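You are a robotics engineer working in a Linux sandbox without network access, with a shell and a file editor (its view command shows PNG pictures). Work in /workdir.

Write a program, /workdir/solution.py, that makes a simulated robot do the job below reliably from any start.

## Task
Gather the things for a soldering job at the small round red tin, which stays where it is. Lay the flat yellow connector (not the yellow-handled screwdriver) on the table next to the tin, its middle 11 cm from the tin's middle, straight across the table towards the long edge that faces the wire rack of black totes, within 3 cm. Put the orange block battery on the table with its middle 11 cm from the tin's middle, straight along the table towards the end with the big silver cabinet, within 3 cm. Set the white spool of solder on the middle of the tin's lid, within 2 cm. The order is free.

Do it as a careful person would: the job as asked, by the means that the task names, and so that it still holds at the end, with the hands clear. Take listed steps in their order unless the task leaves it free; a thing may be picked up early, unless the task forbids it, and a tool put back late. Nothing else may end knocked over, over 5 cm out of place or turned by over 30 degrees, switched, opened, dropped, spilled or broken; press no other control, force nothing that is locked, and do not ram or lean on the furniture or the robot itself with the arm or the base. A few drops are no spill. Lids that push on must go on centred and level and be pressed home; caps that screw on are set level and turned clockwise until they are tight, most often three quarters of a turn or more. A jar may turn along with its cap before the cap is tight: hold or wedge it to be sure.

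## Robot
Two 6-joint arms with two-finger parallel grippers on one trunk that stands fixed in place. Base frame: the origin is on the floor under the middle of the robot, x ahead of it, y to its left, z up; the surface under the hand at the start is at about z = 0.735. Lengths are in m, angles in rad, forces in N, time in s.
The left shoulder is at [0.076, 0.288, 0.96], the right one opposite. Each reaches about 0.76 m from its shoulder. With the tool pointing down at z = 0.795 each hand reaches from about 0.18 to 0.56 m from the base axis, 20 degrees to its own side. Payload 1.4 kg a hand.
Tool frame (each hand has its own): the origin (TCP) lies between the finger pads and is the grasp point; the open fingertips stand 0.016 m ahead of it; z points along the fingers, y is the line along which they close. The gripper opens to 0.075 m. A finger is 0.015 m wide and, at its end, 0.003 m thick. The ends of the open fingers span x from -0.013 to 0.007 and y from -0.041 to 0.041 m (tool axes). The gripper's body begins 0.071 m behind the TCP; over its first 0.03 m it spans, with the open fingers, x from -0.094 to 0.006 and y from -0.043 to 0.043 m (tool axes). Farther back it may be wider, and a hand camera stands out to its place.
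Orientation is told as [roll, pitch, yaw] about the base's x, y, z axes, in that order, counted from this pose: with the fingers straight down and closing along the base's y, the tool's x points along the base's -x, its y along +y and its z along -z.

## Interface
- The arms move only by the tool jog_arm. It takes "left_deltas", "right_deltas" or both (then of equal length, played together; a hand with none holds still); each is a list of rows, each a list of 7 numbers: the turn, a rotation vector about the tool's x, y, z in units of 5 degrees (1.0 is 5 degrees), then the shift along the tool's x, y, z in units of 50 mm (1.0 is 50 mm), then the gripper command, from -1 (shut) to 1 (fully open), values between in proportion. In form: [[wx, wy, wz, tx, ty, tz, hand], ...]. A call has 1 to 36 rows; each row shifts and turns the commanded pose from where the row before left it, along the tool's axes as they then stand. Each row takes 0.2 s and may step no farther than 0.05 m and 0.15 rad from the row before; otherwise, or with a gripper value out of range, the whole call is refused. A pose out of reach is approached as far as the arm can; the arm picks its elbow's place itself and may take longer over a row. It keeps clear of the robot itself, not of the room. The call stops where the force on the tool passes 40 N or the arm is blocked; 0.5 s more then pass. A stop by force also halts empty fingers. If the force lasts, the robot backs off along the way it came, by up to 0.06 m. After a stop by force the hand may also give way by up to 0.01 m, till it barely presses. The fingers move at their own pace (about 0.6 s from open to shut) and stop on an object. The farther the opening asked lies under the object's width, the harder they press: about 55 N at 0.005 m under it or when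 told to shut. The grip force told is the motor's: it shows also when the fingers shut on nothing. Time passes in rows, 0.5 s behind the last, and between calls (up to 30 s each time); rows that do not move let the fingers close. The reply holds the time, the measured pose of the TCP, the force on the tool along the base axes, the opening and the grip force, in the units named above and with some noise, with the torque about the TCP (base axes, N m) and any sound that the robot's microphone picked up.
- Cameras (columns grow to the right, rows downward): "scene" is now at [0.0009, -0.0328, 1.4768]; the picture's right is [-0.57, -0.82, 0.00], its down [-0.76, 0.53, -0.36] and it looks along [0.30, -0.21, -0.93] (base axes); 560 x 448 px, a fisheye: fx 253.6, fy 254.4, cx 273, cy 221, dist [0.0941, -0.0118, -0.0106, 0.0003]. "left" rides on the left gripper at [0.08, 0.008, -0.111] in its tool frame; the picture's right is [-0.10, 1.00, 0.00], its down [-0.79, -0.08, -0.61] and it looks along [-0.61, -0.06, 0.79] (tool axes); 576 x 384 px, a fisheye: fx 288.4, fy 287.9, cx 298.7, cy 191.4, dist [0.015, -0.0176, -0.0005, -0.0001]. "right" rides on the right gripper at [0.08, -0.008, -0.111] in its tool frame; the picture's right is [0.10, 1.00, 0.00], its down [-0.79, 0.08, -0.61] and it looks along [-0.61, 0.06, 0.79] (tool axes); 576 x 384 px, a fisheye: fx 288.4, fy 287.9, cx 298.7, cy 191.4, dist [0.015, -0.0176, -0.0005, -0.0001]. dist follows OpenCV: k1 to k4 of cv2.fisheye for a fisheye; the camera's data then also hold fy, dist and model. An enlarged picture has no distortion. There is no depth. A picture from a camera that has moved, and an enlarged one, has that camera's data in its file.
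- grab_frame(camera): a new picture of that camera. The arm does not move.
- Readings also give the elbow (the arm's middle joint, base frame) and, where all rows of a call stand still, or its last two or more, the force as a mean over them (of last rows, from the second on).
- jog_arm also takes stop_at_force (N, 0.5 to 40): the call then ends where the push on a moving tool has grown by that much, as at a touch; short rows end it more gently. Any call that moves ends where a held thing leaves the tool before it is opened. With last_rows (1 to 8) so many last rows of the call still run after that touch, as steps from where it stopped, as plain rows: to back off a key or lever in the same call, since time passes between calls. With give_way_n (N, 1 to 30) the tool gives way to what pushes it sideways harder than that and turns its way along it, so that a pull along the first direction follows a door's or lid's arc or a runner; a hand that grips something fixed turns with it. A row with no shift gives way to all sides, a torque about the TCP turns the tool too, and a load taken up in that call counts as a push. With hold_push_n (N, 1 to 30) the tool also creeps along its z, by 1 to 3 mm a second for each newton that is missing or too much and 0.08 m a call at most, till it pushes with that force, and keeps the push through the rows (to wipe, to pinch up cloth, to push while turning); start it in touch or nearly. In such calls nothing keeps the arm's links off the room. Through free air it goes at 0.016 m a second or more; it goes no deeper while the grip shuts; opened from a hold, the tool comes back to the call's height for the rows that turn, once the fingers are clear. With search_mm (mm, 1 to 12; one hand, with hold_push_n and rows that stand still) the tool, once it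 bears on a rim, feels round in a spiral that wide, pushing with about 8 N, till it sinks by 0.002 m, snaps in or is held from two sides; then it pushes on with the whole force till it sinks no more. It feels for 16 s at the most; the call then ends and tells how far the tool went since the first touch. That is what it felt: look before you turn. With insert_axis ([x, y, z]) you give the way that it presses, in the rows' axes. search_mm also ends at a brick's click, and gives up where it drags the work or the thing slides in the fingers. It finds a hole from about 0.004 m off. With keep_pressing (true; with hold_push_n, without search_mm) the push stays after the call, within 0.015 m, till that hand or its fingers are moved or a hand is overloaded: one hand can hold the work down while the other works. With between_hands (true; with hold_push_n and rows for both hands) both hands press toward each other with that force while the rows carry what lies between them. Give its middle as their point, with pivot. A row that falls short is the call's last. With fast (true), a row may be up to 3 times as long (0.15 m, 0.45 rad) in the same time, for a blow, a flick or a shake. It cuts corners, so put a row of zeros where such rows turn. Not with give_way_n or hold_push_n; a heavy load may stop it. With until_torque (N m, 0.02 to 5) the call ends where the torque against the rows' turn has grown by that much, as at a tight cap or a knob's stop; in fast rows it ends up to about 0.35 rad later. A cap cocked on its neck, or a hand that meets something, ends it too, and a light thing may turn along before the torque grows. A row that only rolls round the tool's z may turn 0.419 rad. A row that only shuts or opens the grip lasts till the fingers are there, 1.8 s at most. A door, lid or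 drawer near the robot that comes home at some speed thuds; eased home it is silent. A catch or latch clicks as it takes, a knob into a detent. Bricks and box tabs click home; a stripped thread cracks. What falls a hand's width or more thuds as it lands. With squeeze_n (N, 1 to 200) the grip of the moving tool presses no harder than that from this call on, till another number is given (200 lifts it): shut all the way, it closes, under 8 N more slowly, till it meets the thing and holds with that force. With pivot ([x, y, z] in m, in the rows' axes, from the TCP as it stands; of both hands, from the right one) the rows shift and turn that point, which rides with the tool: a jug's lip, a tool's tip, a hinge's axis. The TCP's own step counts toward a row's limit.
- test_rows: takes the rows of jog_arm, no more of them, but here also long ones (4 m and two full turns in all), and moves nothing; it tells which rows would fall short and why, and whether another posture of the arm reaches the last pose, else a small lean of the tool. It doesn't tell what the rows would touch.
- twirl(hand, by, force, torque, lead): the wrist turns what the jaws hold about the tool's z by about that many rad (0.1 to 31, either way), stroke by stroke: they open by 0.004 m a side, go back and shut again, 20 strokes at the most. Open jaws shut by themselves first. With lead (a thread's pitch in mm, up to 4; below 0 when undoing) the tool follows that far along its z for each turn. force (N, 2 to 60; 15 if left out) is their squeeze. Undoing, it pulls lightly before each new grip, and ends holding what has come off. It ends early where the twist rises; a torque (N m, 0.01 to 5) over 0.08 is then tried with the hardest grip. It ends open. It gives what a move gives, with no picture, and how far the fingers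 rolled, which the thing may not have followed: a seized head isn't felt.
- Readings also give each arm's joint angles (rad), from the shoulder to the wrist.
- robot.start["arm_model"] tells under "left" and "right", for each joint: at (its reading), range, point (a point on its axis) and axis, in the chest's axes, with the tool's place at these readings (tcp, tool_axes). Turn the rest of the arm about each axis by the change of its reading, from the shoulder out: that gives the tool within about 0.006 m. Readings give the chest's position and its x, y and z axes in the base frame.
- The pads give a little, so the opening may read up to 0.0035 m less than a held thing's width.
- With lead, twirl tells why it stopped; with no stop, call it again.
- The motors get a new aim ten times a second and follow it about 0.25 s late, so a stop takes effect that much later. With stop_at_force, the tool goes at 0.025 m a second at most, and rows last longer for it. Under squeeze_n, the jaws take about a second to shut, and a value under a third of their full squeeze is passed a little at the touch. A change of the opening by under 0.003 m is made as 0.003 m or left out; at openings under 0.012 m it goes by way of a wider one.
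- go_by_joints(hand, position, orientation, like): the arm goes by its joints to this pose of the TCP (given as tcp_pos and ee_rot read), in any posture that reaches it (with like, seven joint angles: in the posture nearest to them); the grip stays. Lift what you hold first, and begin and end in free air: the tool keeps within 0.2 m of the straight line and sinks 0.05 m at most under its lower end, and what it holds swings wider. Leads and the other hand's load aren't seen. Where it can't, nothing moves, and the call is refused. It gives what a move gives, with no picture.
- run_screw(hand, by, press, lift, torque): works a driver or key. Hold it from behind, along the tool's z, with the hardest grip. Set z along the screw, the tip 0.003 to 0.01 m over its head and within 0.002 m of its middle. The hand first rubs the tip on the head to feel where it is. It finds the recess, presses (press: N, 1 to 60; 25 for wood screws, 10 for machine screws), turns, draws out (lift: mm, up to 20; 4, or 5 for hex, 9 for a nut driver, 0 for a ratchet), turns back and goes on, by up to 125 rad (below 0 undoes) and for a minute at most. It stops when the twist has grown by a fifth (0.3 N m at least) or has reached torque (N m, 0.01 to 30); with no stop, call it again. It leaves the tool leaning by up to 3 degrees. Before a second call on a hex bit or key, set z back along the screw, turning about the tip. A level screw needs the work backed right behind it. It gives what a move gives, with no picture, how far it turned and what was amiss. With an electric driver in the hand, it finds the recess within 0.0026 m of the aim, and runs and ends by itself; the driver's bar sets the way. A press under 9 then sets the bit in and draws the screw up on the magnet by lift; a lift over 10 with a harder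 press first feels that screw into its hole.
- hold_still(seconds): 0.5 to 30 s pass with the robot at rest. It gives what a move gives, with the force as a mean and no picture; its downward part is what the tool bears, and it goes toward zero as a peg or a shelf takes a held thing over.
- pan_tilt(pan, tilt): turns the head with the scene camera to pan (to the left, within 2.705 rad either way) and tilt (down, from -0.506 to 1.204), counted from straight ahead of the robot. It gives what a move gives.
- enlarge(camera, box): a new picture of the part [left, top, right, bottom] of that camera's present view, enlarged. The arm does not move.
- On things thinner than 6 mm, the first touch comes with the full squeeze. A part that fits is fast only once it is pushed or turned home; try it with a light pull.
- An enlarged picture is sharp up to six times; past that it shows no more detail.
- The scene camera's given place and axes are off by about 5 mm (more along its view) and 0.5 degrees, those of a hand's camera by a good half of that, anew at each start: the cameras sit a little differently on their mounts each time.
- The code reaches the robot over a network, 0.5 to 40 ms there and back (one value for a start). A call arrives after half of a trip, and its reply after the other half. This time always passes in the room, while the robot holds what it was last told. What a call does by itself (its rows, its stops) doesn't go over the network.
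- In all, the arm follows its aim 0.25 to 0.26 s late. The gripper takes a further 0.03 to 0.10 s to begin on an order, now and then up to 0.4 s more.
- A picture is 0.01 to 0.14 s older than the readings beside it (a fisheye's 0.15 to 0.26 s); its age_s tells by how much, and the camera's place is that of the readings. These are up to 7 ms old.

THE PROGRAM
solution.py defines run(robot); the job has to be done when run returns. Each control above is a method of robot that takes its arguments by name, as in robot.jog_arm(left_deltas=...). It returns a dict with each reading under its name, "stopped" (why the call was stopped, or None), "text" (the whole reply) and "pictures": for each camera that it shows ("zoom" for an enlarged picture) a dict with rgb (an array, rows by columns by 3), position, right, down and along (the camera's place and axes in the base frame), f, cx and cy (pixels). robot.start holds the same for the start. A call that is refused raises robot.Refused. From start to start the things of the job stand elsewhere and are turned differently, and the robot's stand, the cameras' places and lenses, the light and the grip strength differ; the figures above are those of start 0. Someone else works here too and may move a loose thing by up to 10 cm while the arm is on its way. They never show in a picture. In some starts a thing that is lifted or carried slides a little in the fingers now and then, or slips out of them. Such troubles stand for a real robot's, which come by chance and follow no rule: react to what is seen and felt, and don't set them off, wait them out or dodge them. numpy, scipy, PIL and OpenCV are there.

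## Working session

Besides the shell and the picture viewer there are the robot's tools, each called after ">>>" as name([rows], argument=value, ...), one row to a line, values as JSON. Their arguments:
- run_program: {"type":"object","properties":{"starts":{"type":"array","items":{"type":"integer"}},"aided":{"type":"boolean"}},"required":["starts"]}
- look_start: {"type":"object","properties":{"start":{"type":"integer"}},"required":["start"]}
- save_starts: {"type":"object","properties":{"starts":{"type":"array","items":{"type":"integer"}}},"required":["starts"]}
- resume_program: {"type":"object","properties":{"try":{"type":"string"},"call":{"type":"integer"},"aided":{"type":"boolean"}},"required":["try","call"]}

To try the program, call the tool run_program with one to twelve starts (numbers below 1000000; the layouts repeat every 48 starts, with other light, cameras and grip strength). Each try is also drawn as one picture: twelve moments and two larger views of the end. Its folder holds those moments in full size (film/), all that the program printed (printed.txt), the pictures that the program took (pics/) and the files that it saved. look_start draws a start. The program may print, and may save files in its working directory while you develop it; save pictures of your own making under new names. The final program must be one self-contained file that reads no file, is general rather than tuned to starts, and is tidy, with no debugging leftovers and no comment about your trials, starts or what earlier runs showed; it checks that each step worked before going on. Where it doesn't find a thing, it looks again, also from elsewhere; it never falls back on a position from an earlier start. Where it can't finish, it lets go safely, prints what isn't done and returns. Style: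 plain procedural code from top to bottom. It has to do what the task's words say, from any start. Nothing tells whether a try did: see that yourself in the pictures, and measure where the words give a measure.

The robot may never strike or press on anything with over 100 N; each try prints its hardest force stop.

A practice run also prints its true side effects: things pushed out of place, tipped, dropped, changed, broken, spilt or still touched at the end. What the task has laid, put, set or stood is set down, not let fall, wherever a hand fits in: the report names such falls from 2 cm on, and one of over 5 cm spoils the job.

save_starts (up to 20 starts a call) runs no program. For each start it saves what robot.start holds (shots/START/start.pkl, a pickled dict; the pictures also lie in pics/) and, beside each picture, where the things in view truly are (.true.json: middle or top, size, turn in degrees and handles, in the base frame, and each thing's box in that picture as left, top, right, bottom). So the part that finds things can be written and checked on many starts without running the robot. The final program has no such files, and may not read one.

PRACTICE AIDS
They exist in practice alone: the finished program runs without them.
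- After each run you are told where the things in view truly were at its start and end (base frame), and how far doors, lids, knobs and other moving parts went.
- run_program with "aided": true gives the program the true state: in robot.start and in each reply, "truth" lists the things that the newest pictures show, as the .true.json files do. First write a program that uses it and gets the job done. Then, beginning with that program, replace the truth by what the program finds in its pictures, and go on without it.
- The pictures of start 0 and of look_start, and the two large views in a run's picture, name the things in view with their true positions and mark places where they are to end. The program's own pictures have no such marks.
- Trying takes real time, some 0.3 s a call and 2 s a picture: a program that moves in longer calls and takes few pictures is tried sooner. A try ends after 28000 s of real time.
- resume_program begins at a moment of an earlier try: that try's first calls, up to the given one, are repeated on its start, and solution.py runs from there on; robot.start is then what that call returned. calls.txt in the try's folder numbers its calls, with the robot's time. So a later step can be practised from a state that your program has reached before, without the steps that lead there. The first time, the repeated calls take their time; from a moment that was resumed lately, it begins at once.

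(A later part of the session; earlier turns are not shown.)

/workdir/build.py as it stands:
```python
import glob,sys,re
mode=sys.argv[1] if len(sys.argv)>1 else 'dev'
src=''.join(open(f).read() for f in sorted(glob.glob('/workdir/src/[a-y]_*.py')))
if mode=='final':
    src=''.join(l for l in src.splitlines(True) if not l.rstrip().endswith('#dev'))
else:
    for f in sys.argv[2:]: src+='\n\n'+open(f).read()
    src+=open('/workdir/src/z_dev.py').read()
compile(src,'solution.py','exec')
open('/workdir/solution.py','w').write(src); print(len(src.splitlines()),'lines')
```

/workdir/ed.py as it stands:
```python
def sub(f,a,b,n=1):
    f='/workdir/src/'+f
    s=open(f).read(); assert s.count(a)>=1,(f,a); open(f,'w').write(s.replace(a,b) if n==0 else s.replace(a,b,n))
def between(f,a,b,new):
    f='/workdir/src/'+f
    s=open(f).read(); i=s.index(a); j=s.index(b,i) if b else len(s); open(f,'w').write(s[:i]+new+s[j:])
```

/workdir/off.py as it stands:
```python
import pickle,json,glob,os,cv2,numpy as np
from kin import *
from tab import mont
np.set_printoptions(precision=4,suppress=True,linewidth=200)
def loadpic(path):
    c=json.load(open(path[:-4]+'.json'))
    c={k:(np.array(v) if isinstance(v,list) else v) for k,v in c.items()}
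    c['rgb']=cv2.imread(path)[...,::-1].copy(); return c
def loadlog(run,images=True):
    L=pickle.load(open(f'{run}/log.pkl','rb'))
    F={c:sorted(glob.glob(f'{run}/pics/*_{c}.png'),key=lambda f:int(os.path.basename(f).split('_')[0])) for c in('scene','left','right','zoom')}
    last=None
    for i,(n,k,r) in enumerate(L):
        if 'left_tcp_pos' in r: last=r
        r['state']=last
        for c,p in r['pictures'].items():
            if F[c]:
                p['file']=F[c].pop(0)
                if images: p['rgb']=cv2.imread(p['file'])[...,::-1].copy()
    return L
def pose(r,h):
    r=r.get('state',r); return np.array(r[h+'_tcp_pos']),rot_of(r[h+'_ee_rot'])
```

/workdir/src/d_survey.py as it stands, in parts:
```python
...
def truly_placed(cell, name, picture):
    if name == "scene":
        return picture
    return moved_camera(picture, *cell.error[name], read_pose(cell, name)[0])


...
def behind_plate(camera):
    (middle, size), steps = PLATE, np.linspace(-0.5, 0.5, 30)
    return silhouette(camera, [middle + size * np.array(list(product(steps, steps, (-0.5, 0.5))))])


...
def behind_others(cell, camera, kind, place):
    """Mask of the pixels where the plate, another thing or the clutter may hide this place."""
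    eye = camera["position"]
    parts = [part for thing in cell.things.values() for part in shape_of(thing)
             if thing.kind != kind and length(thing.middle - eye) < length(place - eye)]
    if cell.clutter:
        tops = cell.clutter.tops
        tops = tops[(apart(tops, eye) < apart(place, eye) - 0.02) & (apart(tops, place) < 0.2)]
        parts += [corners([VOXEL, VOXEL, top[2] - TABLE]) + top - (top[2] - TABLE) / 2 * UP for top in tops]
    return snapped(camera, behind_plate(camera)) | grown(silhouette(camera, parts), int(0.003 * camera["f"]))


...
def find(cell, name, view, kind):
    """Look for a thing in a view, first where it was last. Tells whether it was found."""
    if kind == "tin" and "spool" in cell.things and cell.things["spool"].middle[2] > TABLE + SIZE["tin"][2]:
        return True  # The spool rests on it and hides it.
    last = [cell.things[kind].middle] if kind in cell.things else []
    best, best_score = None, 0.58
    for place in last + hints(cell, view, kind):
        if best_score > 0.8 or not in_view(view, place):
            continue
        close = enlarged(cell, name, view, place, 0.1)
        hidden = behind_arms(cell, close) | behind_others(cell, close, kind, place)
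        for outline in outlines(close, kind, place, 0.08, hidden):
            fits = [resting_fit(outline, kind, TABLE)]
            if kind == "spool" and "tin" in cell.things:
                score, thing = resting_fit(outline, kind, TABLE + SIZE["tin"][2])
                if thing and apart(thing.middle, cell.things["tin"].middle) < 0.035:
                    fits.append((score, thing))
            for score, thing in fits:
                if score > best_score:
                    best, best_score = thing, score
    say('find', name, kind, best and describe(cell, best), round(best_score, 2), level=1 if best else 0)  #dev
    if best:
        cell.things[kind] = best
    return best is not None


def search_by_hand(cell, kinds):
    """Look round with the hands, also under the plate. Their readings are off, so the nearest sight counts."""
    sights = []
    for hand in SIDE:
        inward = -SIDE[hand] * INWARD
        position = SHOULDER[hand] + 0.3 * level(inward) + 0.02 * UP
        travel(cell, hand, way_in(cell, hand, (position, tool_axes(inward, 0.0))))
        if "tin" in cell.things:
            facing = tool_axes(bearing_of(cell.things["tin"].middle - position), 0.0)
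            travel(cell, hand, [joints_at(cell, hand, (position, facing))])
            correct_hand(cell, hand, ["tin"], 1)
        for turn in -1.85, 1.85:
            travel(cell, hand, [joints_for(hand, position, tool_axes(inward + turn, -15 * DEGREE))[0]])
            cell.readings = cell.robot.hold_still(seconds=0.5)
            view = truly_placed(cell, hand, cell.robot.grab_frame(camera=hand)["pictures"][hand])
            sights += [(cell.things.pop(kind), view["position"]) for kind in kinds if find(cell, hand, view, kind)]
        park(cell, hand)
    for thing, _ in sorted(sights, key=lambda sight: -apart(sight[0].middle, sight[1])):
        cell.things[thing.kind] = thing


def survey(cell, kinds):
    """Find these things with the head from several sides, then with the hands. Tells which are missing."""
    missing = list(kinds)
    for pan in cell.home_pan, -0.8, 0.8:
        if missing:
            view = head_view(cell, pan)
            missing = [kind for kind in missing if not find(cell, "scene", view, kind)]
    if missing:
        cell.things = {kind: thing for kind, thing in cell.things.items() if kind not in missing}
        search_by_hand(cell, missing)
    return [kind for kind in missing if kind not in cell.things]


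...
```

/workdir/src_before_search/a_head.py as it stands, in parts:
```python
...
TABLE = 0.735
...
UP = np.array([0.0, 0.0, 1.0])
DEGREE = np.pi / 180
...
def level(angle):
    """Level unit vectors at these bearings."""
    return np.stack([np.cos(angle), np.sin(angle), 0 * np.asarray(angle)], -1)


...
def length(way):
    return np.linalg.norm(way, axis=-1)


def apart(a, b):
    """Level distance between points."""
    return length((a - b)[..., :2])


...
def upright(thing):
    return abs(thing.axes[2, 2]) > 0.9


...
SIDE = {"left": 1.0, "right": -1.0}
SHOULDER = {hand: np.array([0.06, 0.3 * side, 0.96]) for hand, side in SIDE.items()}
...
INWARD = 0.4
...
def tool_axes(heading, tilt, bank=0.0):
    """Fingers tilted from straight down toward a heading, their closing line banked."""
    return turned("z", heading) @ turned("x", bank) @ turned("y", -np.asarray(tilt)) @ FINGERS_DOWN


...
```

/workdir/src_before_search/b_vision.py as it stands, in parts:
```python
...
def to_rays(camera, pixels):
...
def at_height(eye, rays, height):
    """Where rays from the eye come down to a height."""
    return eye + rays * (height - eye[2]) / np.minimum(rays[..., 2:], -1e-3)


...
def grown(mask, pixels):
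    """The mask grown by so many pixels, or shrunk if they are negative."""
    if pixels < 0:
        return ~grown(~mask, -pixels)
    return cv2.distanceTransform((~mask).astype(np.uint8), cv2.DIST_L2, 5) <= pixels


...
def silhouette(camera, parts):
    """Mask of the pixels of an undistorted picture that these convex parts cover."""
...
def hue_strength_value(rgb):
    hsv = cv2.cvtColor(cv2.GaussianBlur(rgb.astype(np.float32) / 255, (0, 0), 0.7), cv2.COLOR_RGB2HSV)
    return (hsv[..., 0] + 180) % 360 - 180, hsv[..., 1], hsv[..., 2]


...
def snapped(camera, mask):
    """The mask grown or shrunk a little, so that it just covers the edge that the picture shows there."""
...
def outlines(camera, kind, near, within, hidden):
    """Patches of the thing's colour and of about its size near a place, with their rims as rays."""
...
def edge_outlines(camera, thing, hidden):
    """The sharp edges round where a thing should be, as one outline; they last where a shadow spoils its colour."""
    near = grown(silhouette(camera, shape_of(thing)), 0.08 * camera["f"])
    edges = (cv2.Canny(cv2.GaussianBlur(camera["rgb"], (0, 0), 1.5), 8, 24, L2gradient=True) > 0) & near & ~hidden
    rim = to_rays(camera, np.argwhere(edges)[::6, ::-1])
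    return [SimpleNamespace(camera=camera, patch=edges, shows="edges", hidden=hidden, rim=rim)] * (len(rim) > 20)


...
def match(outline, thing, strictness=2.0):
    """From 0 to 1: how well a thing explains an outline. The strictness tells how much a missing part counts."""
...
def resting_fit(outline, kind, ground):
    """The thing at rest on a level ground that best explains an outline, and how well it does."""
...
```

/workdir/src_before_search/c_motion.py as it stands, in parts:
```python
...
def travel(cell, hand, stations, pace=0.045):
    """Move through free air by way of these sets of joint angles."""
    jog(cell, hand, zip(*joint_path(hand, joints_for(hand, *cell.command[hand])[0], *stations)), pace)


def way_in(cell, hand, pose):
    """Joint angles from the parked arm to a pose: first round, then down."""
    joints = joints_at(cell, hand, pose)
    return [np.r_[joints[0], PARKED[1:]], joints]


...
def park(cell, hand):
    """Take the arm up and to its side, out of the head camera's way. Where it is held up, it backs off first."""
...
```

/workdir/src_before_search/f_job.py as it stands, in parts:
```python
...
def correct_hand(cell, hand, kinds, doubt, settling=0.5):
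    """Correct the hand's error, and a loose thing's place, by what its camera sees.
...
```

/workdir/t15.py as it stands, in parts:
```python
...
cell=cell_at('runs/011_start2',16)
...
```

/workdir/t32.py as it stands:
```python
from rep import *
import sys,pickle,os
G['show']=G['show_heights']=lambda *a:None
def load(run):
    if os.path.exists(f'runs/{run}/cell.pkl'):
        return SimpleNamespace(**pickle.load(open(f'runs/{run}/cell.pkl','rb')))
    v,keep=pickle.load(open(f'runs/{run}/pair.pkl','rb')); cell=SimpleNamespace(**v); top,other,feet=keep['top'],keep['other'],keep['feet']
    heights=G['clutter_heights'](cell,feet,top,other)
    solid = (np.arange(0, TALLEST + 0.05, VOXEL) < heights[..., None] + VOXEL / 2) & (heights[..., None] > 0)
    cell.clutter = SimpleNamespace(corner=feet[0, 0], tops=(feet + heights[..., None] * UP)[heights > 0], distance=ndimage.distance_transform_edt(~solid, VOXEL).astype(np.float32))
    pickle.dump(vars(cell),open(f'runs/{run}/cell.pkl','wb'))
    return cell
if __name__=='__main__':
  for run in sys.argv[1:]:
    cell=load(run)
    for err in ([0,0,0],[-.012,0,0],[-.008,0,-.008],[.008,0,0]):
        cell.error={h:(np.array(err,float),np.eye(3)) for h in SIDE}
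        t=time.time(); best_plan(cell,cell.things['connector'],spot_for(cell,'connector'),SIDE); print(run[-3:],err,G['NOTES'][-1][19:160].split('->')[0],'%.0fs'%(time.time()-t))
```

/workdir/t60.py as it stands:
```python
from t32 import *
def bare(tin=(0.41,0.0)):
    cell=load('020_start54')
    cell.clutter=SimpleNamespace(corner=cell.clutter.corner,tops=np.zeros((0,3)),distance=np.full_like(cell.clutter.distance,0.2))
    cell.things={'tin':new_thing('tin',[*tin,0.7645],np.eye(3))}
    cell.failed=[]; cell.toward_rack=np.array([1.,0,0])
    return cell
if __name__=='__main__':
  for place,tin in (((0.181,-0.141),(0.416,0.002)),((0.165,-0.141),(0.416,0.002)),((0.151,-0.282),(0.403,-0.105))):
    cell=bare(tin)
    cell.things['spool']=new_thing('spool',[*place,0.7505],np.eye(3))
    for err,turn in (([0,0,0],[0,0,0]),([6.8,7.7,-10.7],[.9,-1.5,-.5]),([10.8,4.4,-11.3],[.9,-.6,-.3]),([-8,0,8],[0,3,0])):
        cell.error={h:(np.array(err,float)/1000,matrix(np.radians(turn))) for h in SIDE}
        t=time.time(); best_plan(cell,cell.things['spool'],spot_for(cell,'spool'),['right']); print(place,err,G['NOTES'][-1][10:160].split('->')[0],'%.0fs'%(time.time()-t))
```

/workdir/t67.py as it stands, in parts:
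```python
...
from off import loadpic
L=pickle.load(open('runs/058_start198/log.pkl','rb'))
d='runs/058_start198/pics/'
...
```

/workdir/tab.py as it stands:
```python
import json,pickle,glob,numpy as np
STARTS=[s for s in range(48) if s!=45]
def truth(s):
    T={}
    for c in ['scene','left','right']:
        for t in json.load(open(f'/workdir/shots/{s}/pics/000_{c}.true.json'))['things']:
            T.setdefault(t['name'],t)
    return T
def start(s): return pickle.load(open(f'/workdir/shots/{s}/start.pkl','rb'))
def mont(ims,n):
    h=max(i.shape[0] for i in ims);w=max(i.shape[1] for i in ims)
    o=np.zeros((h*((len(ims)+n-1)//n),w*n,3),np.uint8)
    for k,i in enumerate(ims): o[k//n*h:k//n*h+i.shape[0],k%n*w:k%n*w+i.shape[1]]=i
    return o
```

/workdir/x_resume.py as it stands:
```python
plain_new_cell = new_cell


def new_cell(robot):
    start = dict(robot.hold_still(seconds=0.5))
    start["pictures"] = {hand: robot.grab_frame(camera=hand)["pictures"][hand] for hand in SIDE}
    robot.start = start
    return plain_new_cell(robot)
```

View /workdir/pics/a.jpg

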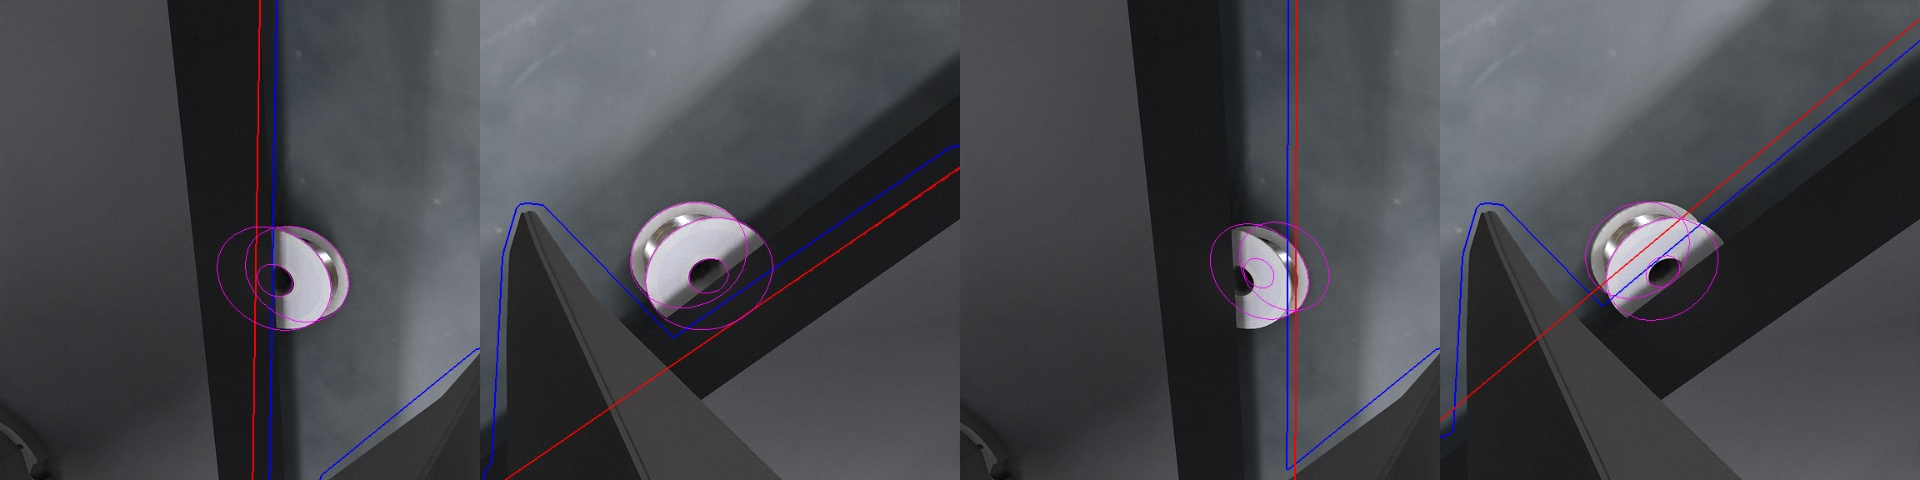

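```bash
cd /workdir && cat > e3.py <<'EOF'
from ed import *
sub('d_survey.py','''    return snapped(camera, behind_plate(camera)) | grown(silhouette(camera, parts), int(0.003 * camera["f"]))
''','''    plate, value = behind_plate(camera), hue_strength_value(camera["rgb"])[2]
    shadow = grown(plate, 0.07 * camera["f"]) & (value < 0.55 * np.percentile(value, 80))
    return snapped(camera, plate) | grown(shadow | silhouette(camera, parts), int(0.003 * camera["f"]))
''')
EOF
python e3.py && python t67.py
```

```text
350_zoom.png 3704 0.37 [ 163.5 -200.7  750.5]
350_zoom.png 4516 0.45 [ 163.5 -200.7  750.5]
350_zoom.png 5678 0.47 [ 163.5 -200.4  750.5]
350_zoom.png 6123 0.2 [ 167.2 -196.6  750.5]
350_zoom.png 6958 0.28 [ 172.9 -195.5  750.5]
370_zoom.png 5230 0.33 [ 178.7 -227.9  750.5]
370_zoom.png 6423 0.41 [ 178.8 -227.8  750.5]
370_zoom.png 8588 0.16 [ 190.7 -226.6  750.5]
370_zoom.png 9431 0.21 [ 190.6 -227.2  750.5]
370_zoom.png 10277 0.25 [ 190.7 -227.3  750.5]
350_zoom.png 4516 0.4 [ 119.7 -224.2  764. ]
350_zoom.png 5678 0.32 [ 130.7 -221.6  750.5]
350_zoom.png 6123 0.42 [ 130.7 -221.7  750.5]
350_zoom.png 6958 0.55 [ 130.7 -221.7  750.5]
370_zoom.png 5230 0.85 [ 131.7 -251.9  750.5]
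370_zoom.png 6423 0.73 [ 131.9 -251.9  750.5]
370_zoom.png 8588 0.25 [ 145.5 -251.3  750.5]
370_zoom.png 9431 0.21 [ 143.5 -254.7  750.5]
370_zoom.png 10277 0.37 [ 145.6 -251.3  750.5]
```

View /workdir/pics/a.jpg

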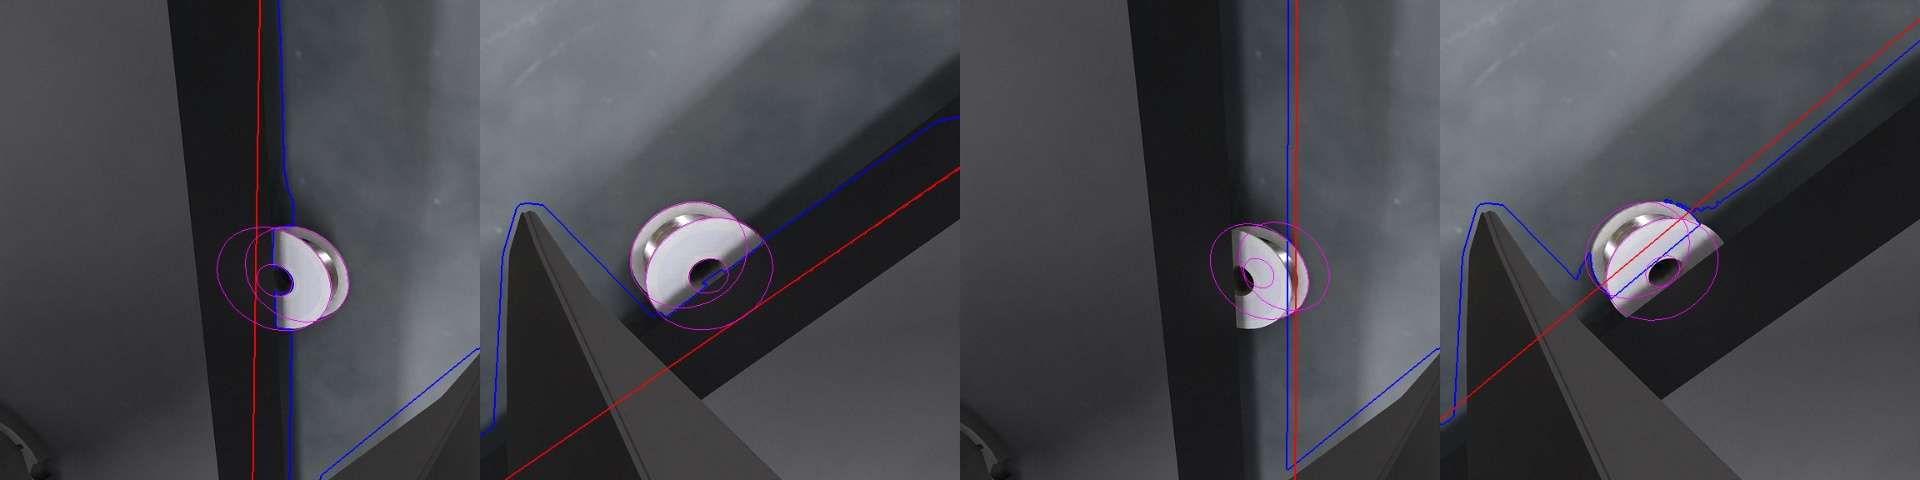

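```bash
cd /workdir && cat > e3.py <<'EOF'
from ed import *
sub('d_survey.py','''    plate, value = behind_plate(camera), hue_strength_value(camera["rgb"])[2]
    shadow = grown(plate, 0.07 * camera["f"]) & (value < 0.55 * np.percentile(value, 80))
    return snapped(camera, plate) | grown(shadow | silhouette(camera, parts), int(0.003 * camera["f"]))
''','''    return snapped(camera, behind_plate(camera)) | grown(silhouette(camera, parts), int(0.003 * camera["f"]))
''')
between('d_survey.py','def search_by_hand(cell, kinds):','def survey(cell, kinds):','''def search_by_hand(cell, kinds):
    """Look round with the hands, also under the plate. Their readings are off, so the nearest sight counts."""
    sights = []
    for hand, turn in product(SIDE, (-1.85, 1.85)):
        inward = -SIDE[hand] * INWARD
        pose = SHOULDER[hand] + 0.3 * level(inward) + 0.02 * UP, tool_axes(inward + turn, -15 * DEGREE)
        travel(cell, hand, way_in(cell, hand, pose))
        if "tin" in cell.things:
            correct_hand(cell, hand, ["tin"], 1)
        view = truly_placed(cell, hand, cell.robot.grab_frame(camera=hand)["pictures"][hand])
        sights += [(cell.things.pop(kind), view["position"]) for kind in kinds if find(cell, hand, view, kind)]
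        park(cell, hand)
    for thing, _ in sorted(sights, key=lambda sight: -apart(sight[0].middle, sight[1])):
        cell.things[thing.kind] = thing


''')
sub('d_survey.py','''            for score, thing in fits:
                if score > best_score:
''','''            for score, thing in fits:
                if kind == "spool" and score > 0.3:
                    score = max([score] + [match(edges, thing) for edges in edge_outlines(close, thing, hidden)])
                if score > best_score:
''')
EOF
python e3.py && python build.py dev x_resume.py
```

```text
1802 lines
```

>>> resume_program(try="055_start198", call=194)

```text
start 198: the program ran to its end; ended at 650 s after 212 calls; force stops 0; side effects: none; picture: runs/059_start198/film.png
truly, at the start (base frame, m): thermocouple connector middle [0.713, -0.055, 0.746], turned -104.0 degrees; work table top [0.59, -0.2, 0.735], turned -90.0 degrees; block battery middle [0.372, 0.074, 0.759], turned 117.0 degrees; solder spool middle [0.214, -0.178, 0.75], turned 102.0 degrees; flux tin lid middle [0.41, -0.1, 0.788], turned -90.0 degrees; laptop lid middle [0.408, 0.467, 0.871], turned to 107.0 degrees (shut 0.0, open 135.0); blower rotor middle [0.225, 0.442, 1.144], turned to 0.0 degrees (shut 0.0, open 360.0); blower stand middle [0.187, 0.489, 0.948], turned -90.0 degrees; flux tin middle [0.41, -0.1, 0.763], turned -90.0 degrees; splice connector middle [0.325, 0.32, 0.74], turned -70.0 degrees; blower lead middle [0.097, 0.567, 1.007]; motor connector middle [0.525, -0.314, 0.745], turned -90.0 degrees; inline regulator middle [0.097, 0.567, 0.863], turned -90.0 degrees; rubber grommet middle [0.379, 0.275, 0.738], turned -90.0 degrees; usb cable middle [0.461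, 0.325, 0.737]; usb plug middle [0.416, 0.594, 0.738], turned 80.0 degrees
truly, at the end (base frame, m): thermocouple connector middle [0.535, -0.091, 0.746], turned -31.0 degrees; work table top [0.59, -0.2, 0.735], turned -90.0 degrees; block battery middle [0.415, -0.209, 0.759], turned 121.0 degrees; solder spool middle [0.412, -0.093, 0.81], turned 36.0 degrees; flux tin lid middle [0.41, -0.1, 0.788], turned -90.0 degrees; blower rotor middle [0.225, 0.442, 1.144], turned to 0.0 degrees (shut 0.0, open 360.0)
truly, parts that move: laptop lid turns from 0 (shut) to 135 (open) degrees: 107 at the start, 107 to 107 on the way, 107 at the end; blower rotor turns from 0 (shut) to 360 (open) degrees: 0 at the start, 0 to 0 on the way, 0 at the end
The connector, the battery and the spool are in place.
```

```bash
cd /workdir && grep -v "   ease\|   down\|warp\|  off \|find scene [bc]" runs/059_start198/notes.txt | cut -c1-190 | head -70
```

```text
[15] find scene tin [423.2 -95.1 764.5] yaw -0  0.97
[21] rack 179.8 [np.int64(0), np.int64(5744)]
[35] find scene spool None 0.58
[36] find scene tin [418.4 -91.1 764.5] yaw -3  0.98
[54] find scene spool None 0.58
[68] find scene spool None 0.58
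[72]   saw tin (0.98, 'colour', array([ 1.2,  8. , -1.5,  3.4,  0.3,  0.9,  0. ,  0. ,  0. ]))
[72]   error [ 1.2  8.  -1.5] [3.4 0.3 0.9]
[85] find left spool None 0.58
[92]   unseen tin hidden
[105] find left spool None 0.58
[113]   saw tin (0.92, 'colour', array([ 3.9,  5.7,  6.1,  1.4, -8.1,  0.3,  0. ,  0. ,  0. ]))
[113]   error [3.9 5.7 6.1] [ 1.4 -8.1  0.3]
[115] find right spool [ 162.4 -213.7  750.5] yaw -3  0.85
[123]   saw tin (0.88, 'colour', array([-0.4, 15.3,  3.4,  5.7, -5.9,  2.1,  0. ,  0. ,  0. ]))
[123]   error [-0.4 15.3  3.4] [ 5.7 -5.9  2.1]
[132] find right spool [ 166.7 -222.5  750.5] yaw -6  0.84
[148] plan spool right cost 3.9 (place 1.3) [ 163.7 -213.7  756.5] head 0 tilt -39 bank 0 pad [ 0.  0. -2.] open 75 gaps [110.4 123.2  17.5] spare 231 -> [419.1 -92.2 815.5] head -57 tilt -3
[152]   saw spool (0.95, 'colour', array([ 12.5,   9.5, -15.2,   1.8,  -2.8,  -0.9,  -2.4,  -1.1,   0.8]))
[153]   saw tin
[153]   error [ 12.5   9.5 -15.2] [ 1.8 -2.8 -0.9]
[153] plan spool right cost 16.4 (place 1.4) [ 172.2 -214.8  756.3] head 0 tilt -45 bank 0 pad [10.1  0.4 -2. ] open 75 gaps [101. 117.   5.] spare 212 -> [ 422.9 -102.2  817.4] head -68 til
[156]   saw spool (0.47, 'colour', array([-10.6,  -2.5, -11.1,  -1.5,  -0.3,   0.5,   2.2,   1. ,   0.2]))
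[156]   saw spool (0.53, 'colour', array([-10.6,  -2.5, -11.1,  -1.5,  -0.3,   0.5,   2.2,   1. ,   0.2]))
[156]   error [  2.    7.  -26.3] [ 0.4 -3.1 -0.4]
[160]   saw spool (0.64, 'colour', array([-1.4, -0.1,  1.3, -0.6, -0.2,  0. ,  0.4,  0.1, -0.2]))
[160]   saw spool (0.64, 'colour', array([-1.4, -0.1,  1.3, -0.6, -0.2,  0. ,  0.4,  0.1, -0.2]))
[160]   error [  0.6   6.9 -25. ] [-0.2 -3.3 -0.4]
[162]   lowered [-1.4 -0.5 -0.8] height 1.4791847198286634 spare 198.79462666374687 [ 0.5 -1.2  1. ]
[163]   grip 0.0549 56.3
[167]   hold 0.39 [-2.8 -2.8  0.4  0.3  0.8  0.3]
[167]   hold 0.82 [-2.6 -2.8  0.3  0.4  1.4  0.1]
[167]   hold 0.88 [-2.5 -2.8  0.6  0.5  2.1  0.1]
[167]   hold 0.72 [-2.5 -2.7  0.8  0.5  2.5 -0. ]
[167]   held at [ 221.2 -214.4  790.5] yaw -2   0.88
[167]   placing 1.68 [424.2 -98.3 818.7] head -68 tilt -40 bank 1
[171]   saw tin
[171]   unseen tin hidden
[173]   hold 0.5 [-0.5  0.3  0.4  0.3  0.8  0.4]
[173]   hold 0.9 [-0.5  0.3  0.6  0.4  1.   0.2]
[173]   hold 0.95 [-0.5  0.3  0.6  0.3  1.   0.3]
[173]   hold 0.28 [-0.5  0.4  0.4  0.1  0.7  0.1]
[173]   hold 0.8 [-0.5  0.4  0.6  0.4  1.1  0.2]
[173]   held at [415.4 -93.7 863.2] yaw -69   0.95
[173]   placing 1.06 [423.7 -98.3 819.5] head -68 tilt -39 bank 1
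[202]   touch [  0.8   2.5 -22.3]
[211] find scene spool [420.5 -85.3 809.5] yaw -2  0.9
```

```bash
cd /workdir && cat > t68.py <<'EOF'
from t60 import *
from off import loadpic
import random
random.seed(1)
fs=[f for r in ('055_start198','058_start198','051_start260','055_start270','055_start273','055_start278','049_start232','049_start235','048_start21[0-9]') for f in glob.glob(f'runs/{r}/pics/*_zoom.png')]
random.shuffle(fs); print(len(fs)); seen=[]; t0=time.time()
for f in fs:
    if time.time()-t0>480: break
    c=loadpic(f)
    if c['position'][2]<1.0 or c['along'][2]>-0.3: continue
    place=at_height(c['position'],to_rays(c,np.array(c['rgb'].shape[1::-1])/2),TABLE+0.02)
    if c['rgb'].shape[0]/2/c['f']*length(place-c['position'])>0.2: continue
    key=(f.split('/')[1],*np.round(place[:2]/0.03).astype(int),round(c['position'][2],1))
    if key in seen: continue
    seen.append(key)
    hidden=snapped(c,behind_plate(c)); best=(0,0,None)
    for o in outlines(c,'spool',place,0.08,hidden):
        s,t=resting_fit(o,'spool',TABLE)
        if s>0.15:
            e=max([0]+[match(ed,t) for ed in edge_outlines(c,t,hidden)])
            if max(s,e)>max(best[:2]): best=(s,e,t)
    if best[2]: print(f[5:],'colour %.2f edges %.2f'%best[:2],best[2].middle*1000,upright(best[2]))
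print(len(seen))
EOF
python t68.py | sort -k3,3n | awk '$3<0.9' | tail -50
```

```text
140
1655
048_start219/pics/026_zoom.png colour 0.16 edges 0.41 [204.3 447.1 750.5] True
058_start198/pics/249_zoom.png colour 0.16 edges 0.29 [646.5 314.7 750.5] True
048_start216/pics/191_zoom.png colour 0.17 edges 0.01 [426.3 214.  750.5] True
055_start273/pics/025_zoom.png colour 0.18 edges 0.33 [ 347.7 -349.   750.5] True
055_start273/pics/150_zoom.png colour 0.18 edges 0.13 [558.4 183.3 750.5] True
048_start217/pics/123_zoom.png colour 0.19 edges 0.00 [340.5 166.7 750.5] True
058_start198/pics/316_zoom.png colour 0.19 edges 0.28 [191.2 376.2 750.5] True
048_start219/pics/025_zoom.png colour 0.20 edges 0.35 [626.9 345.3 750.5] True
049_start235/pics/025_zoom.png colour 0.21 edges 0.35 [634.1 396.8 750.5] True
058_start198/pics/357_zoom.png colour 0.21 edges 0.16 [ 828.9 -447.4  750.5] True
051_start260/pics/301_zoom.png colour 0.22 edges 0.03 [642.9 460.4 750.5] True
049_start232/pics/026_zoom.png colour 0.23 edges 0.30 [628.6 308.3 750.5] True
058_start198/pics/322_zoom.png colour 0.23 edges 0.27 [637.8 294.9 750.5] True
048_start216/pics/116_zoom.png colour 0.25 edges 0.00 [210.6 343.2 750.5] True
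048_start218/pics/244_zoom.png colour 0.25 edges 0.65 [433.  288.2 750.5] True
051_start260/pics/026_zoom.png colour 0.25 edges 0.35 [617.3 293.9 750.5] True
048_start217/pics/244_zoom.png colour 0.26 edges 0.65 [353.1 280.5 750.5] True
055_start270/pics/274_zoom.png colour 0.26 edges 0.62 [393.6 320.9 750.5] True
048_start219/pics/351_zoom.png colour 0.27 edges 0.66 [446.6 -67.2 750.5] True
055_start198/pics/797_zoom.png colour 0.31 edges 0.14 [650.7 324.3 764. ] False
055_start270/pics/272_zoom.png colour 0.33 edges 0.66 [393.5 317.7 750.5] True
049_start232/pics/264_zoom.png colour 0.35 edges 0.71 [ 443.8 -104.3  750.5] True
055_start273/pics/128_zoom.png colour 0.35 edges 0.08 [154.5 -73.3 764. ] False
055_start278/pics/258_zoom.png colour 0.35 edges 0.29 [361.4 355.6 750.5] True
049_start235/pics/250_zoom.png colour 0.36 edges 0.29 [454.   -6.3 750.5] True
058_start198/pics/350_zoom.png colour 0.36 edges 0.62 [ 119.8 -227.1  764. ] False
049_start235/pics/252_zoom.png colour 0.38 edges 0.30 [454.1  -6.1 750.5] True
051_start260/pics/205_zoom.png colour 0.42 edges 0.02 [494.2  17.9 750.5] True
055_start198/pics/206_zoom.png colour 0.49 edges 0.21 [ 199.9 -181.5  750.5] True
048_start217/pics/122_zoom.png colour 0.51 edges 0.00 [251.6 193.9 750.5] True
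055_start278/pics/199_zoom.png colour 0.54 edges 0.17 [229.2 221.9 750.5] True
051_start260/pics/277_zoom.png colour 0.77 edges 0.62 [ 164.3 -341.5  750.5] True
051_start260/pics/271_zoom.png colour 0.79 edges 0.60 [ 164.3 -341.2  750.5] True
058_start198/pics/370_zoom.png colour 0.84 edges 0.32 [ 131.7 -251.9  750.5] True
051_start260/pics/310_zoom.png colour 0.86 edges 0.85 [ 151.4 -281.9  750.5] True
055_start198/pics/350_zoom.png colour 0.86 edges 0.67 [ 151.3 -278.7  750.5] True
055_start198/pics/963_zoom.png colour 0.89 edges 0.70 [ 151.  -278.5  750.5] True
```

```bash
cd /workdir && python build.py dev && cat res.py
```

```text
1792 lines
# python res.py RUNPREFIX : errors from the last truths and setbacks
import pickle,sys,glob,numpy as np,re
for d in sorted(glob.glob('runs/'+sys.argv[1]+'*')):
    notes=open(d+'/notes.txt').read().splitlines()
    print(d, len(notes), '|', '; '.join(l[:70] for l in notes if re.search('SETBACK|STOP|Traceback|unseen.*in sight',l)))
```

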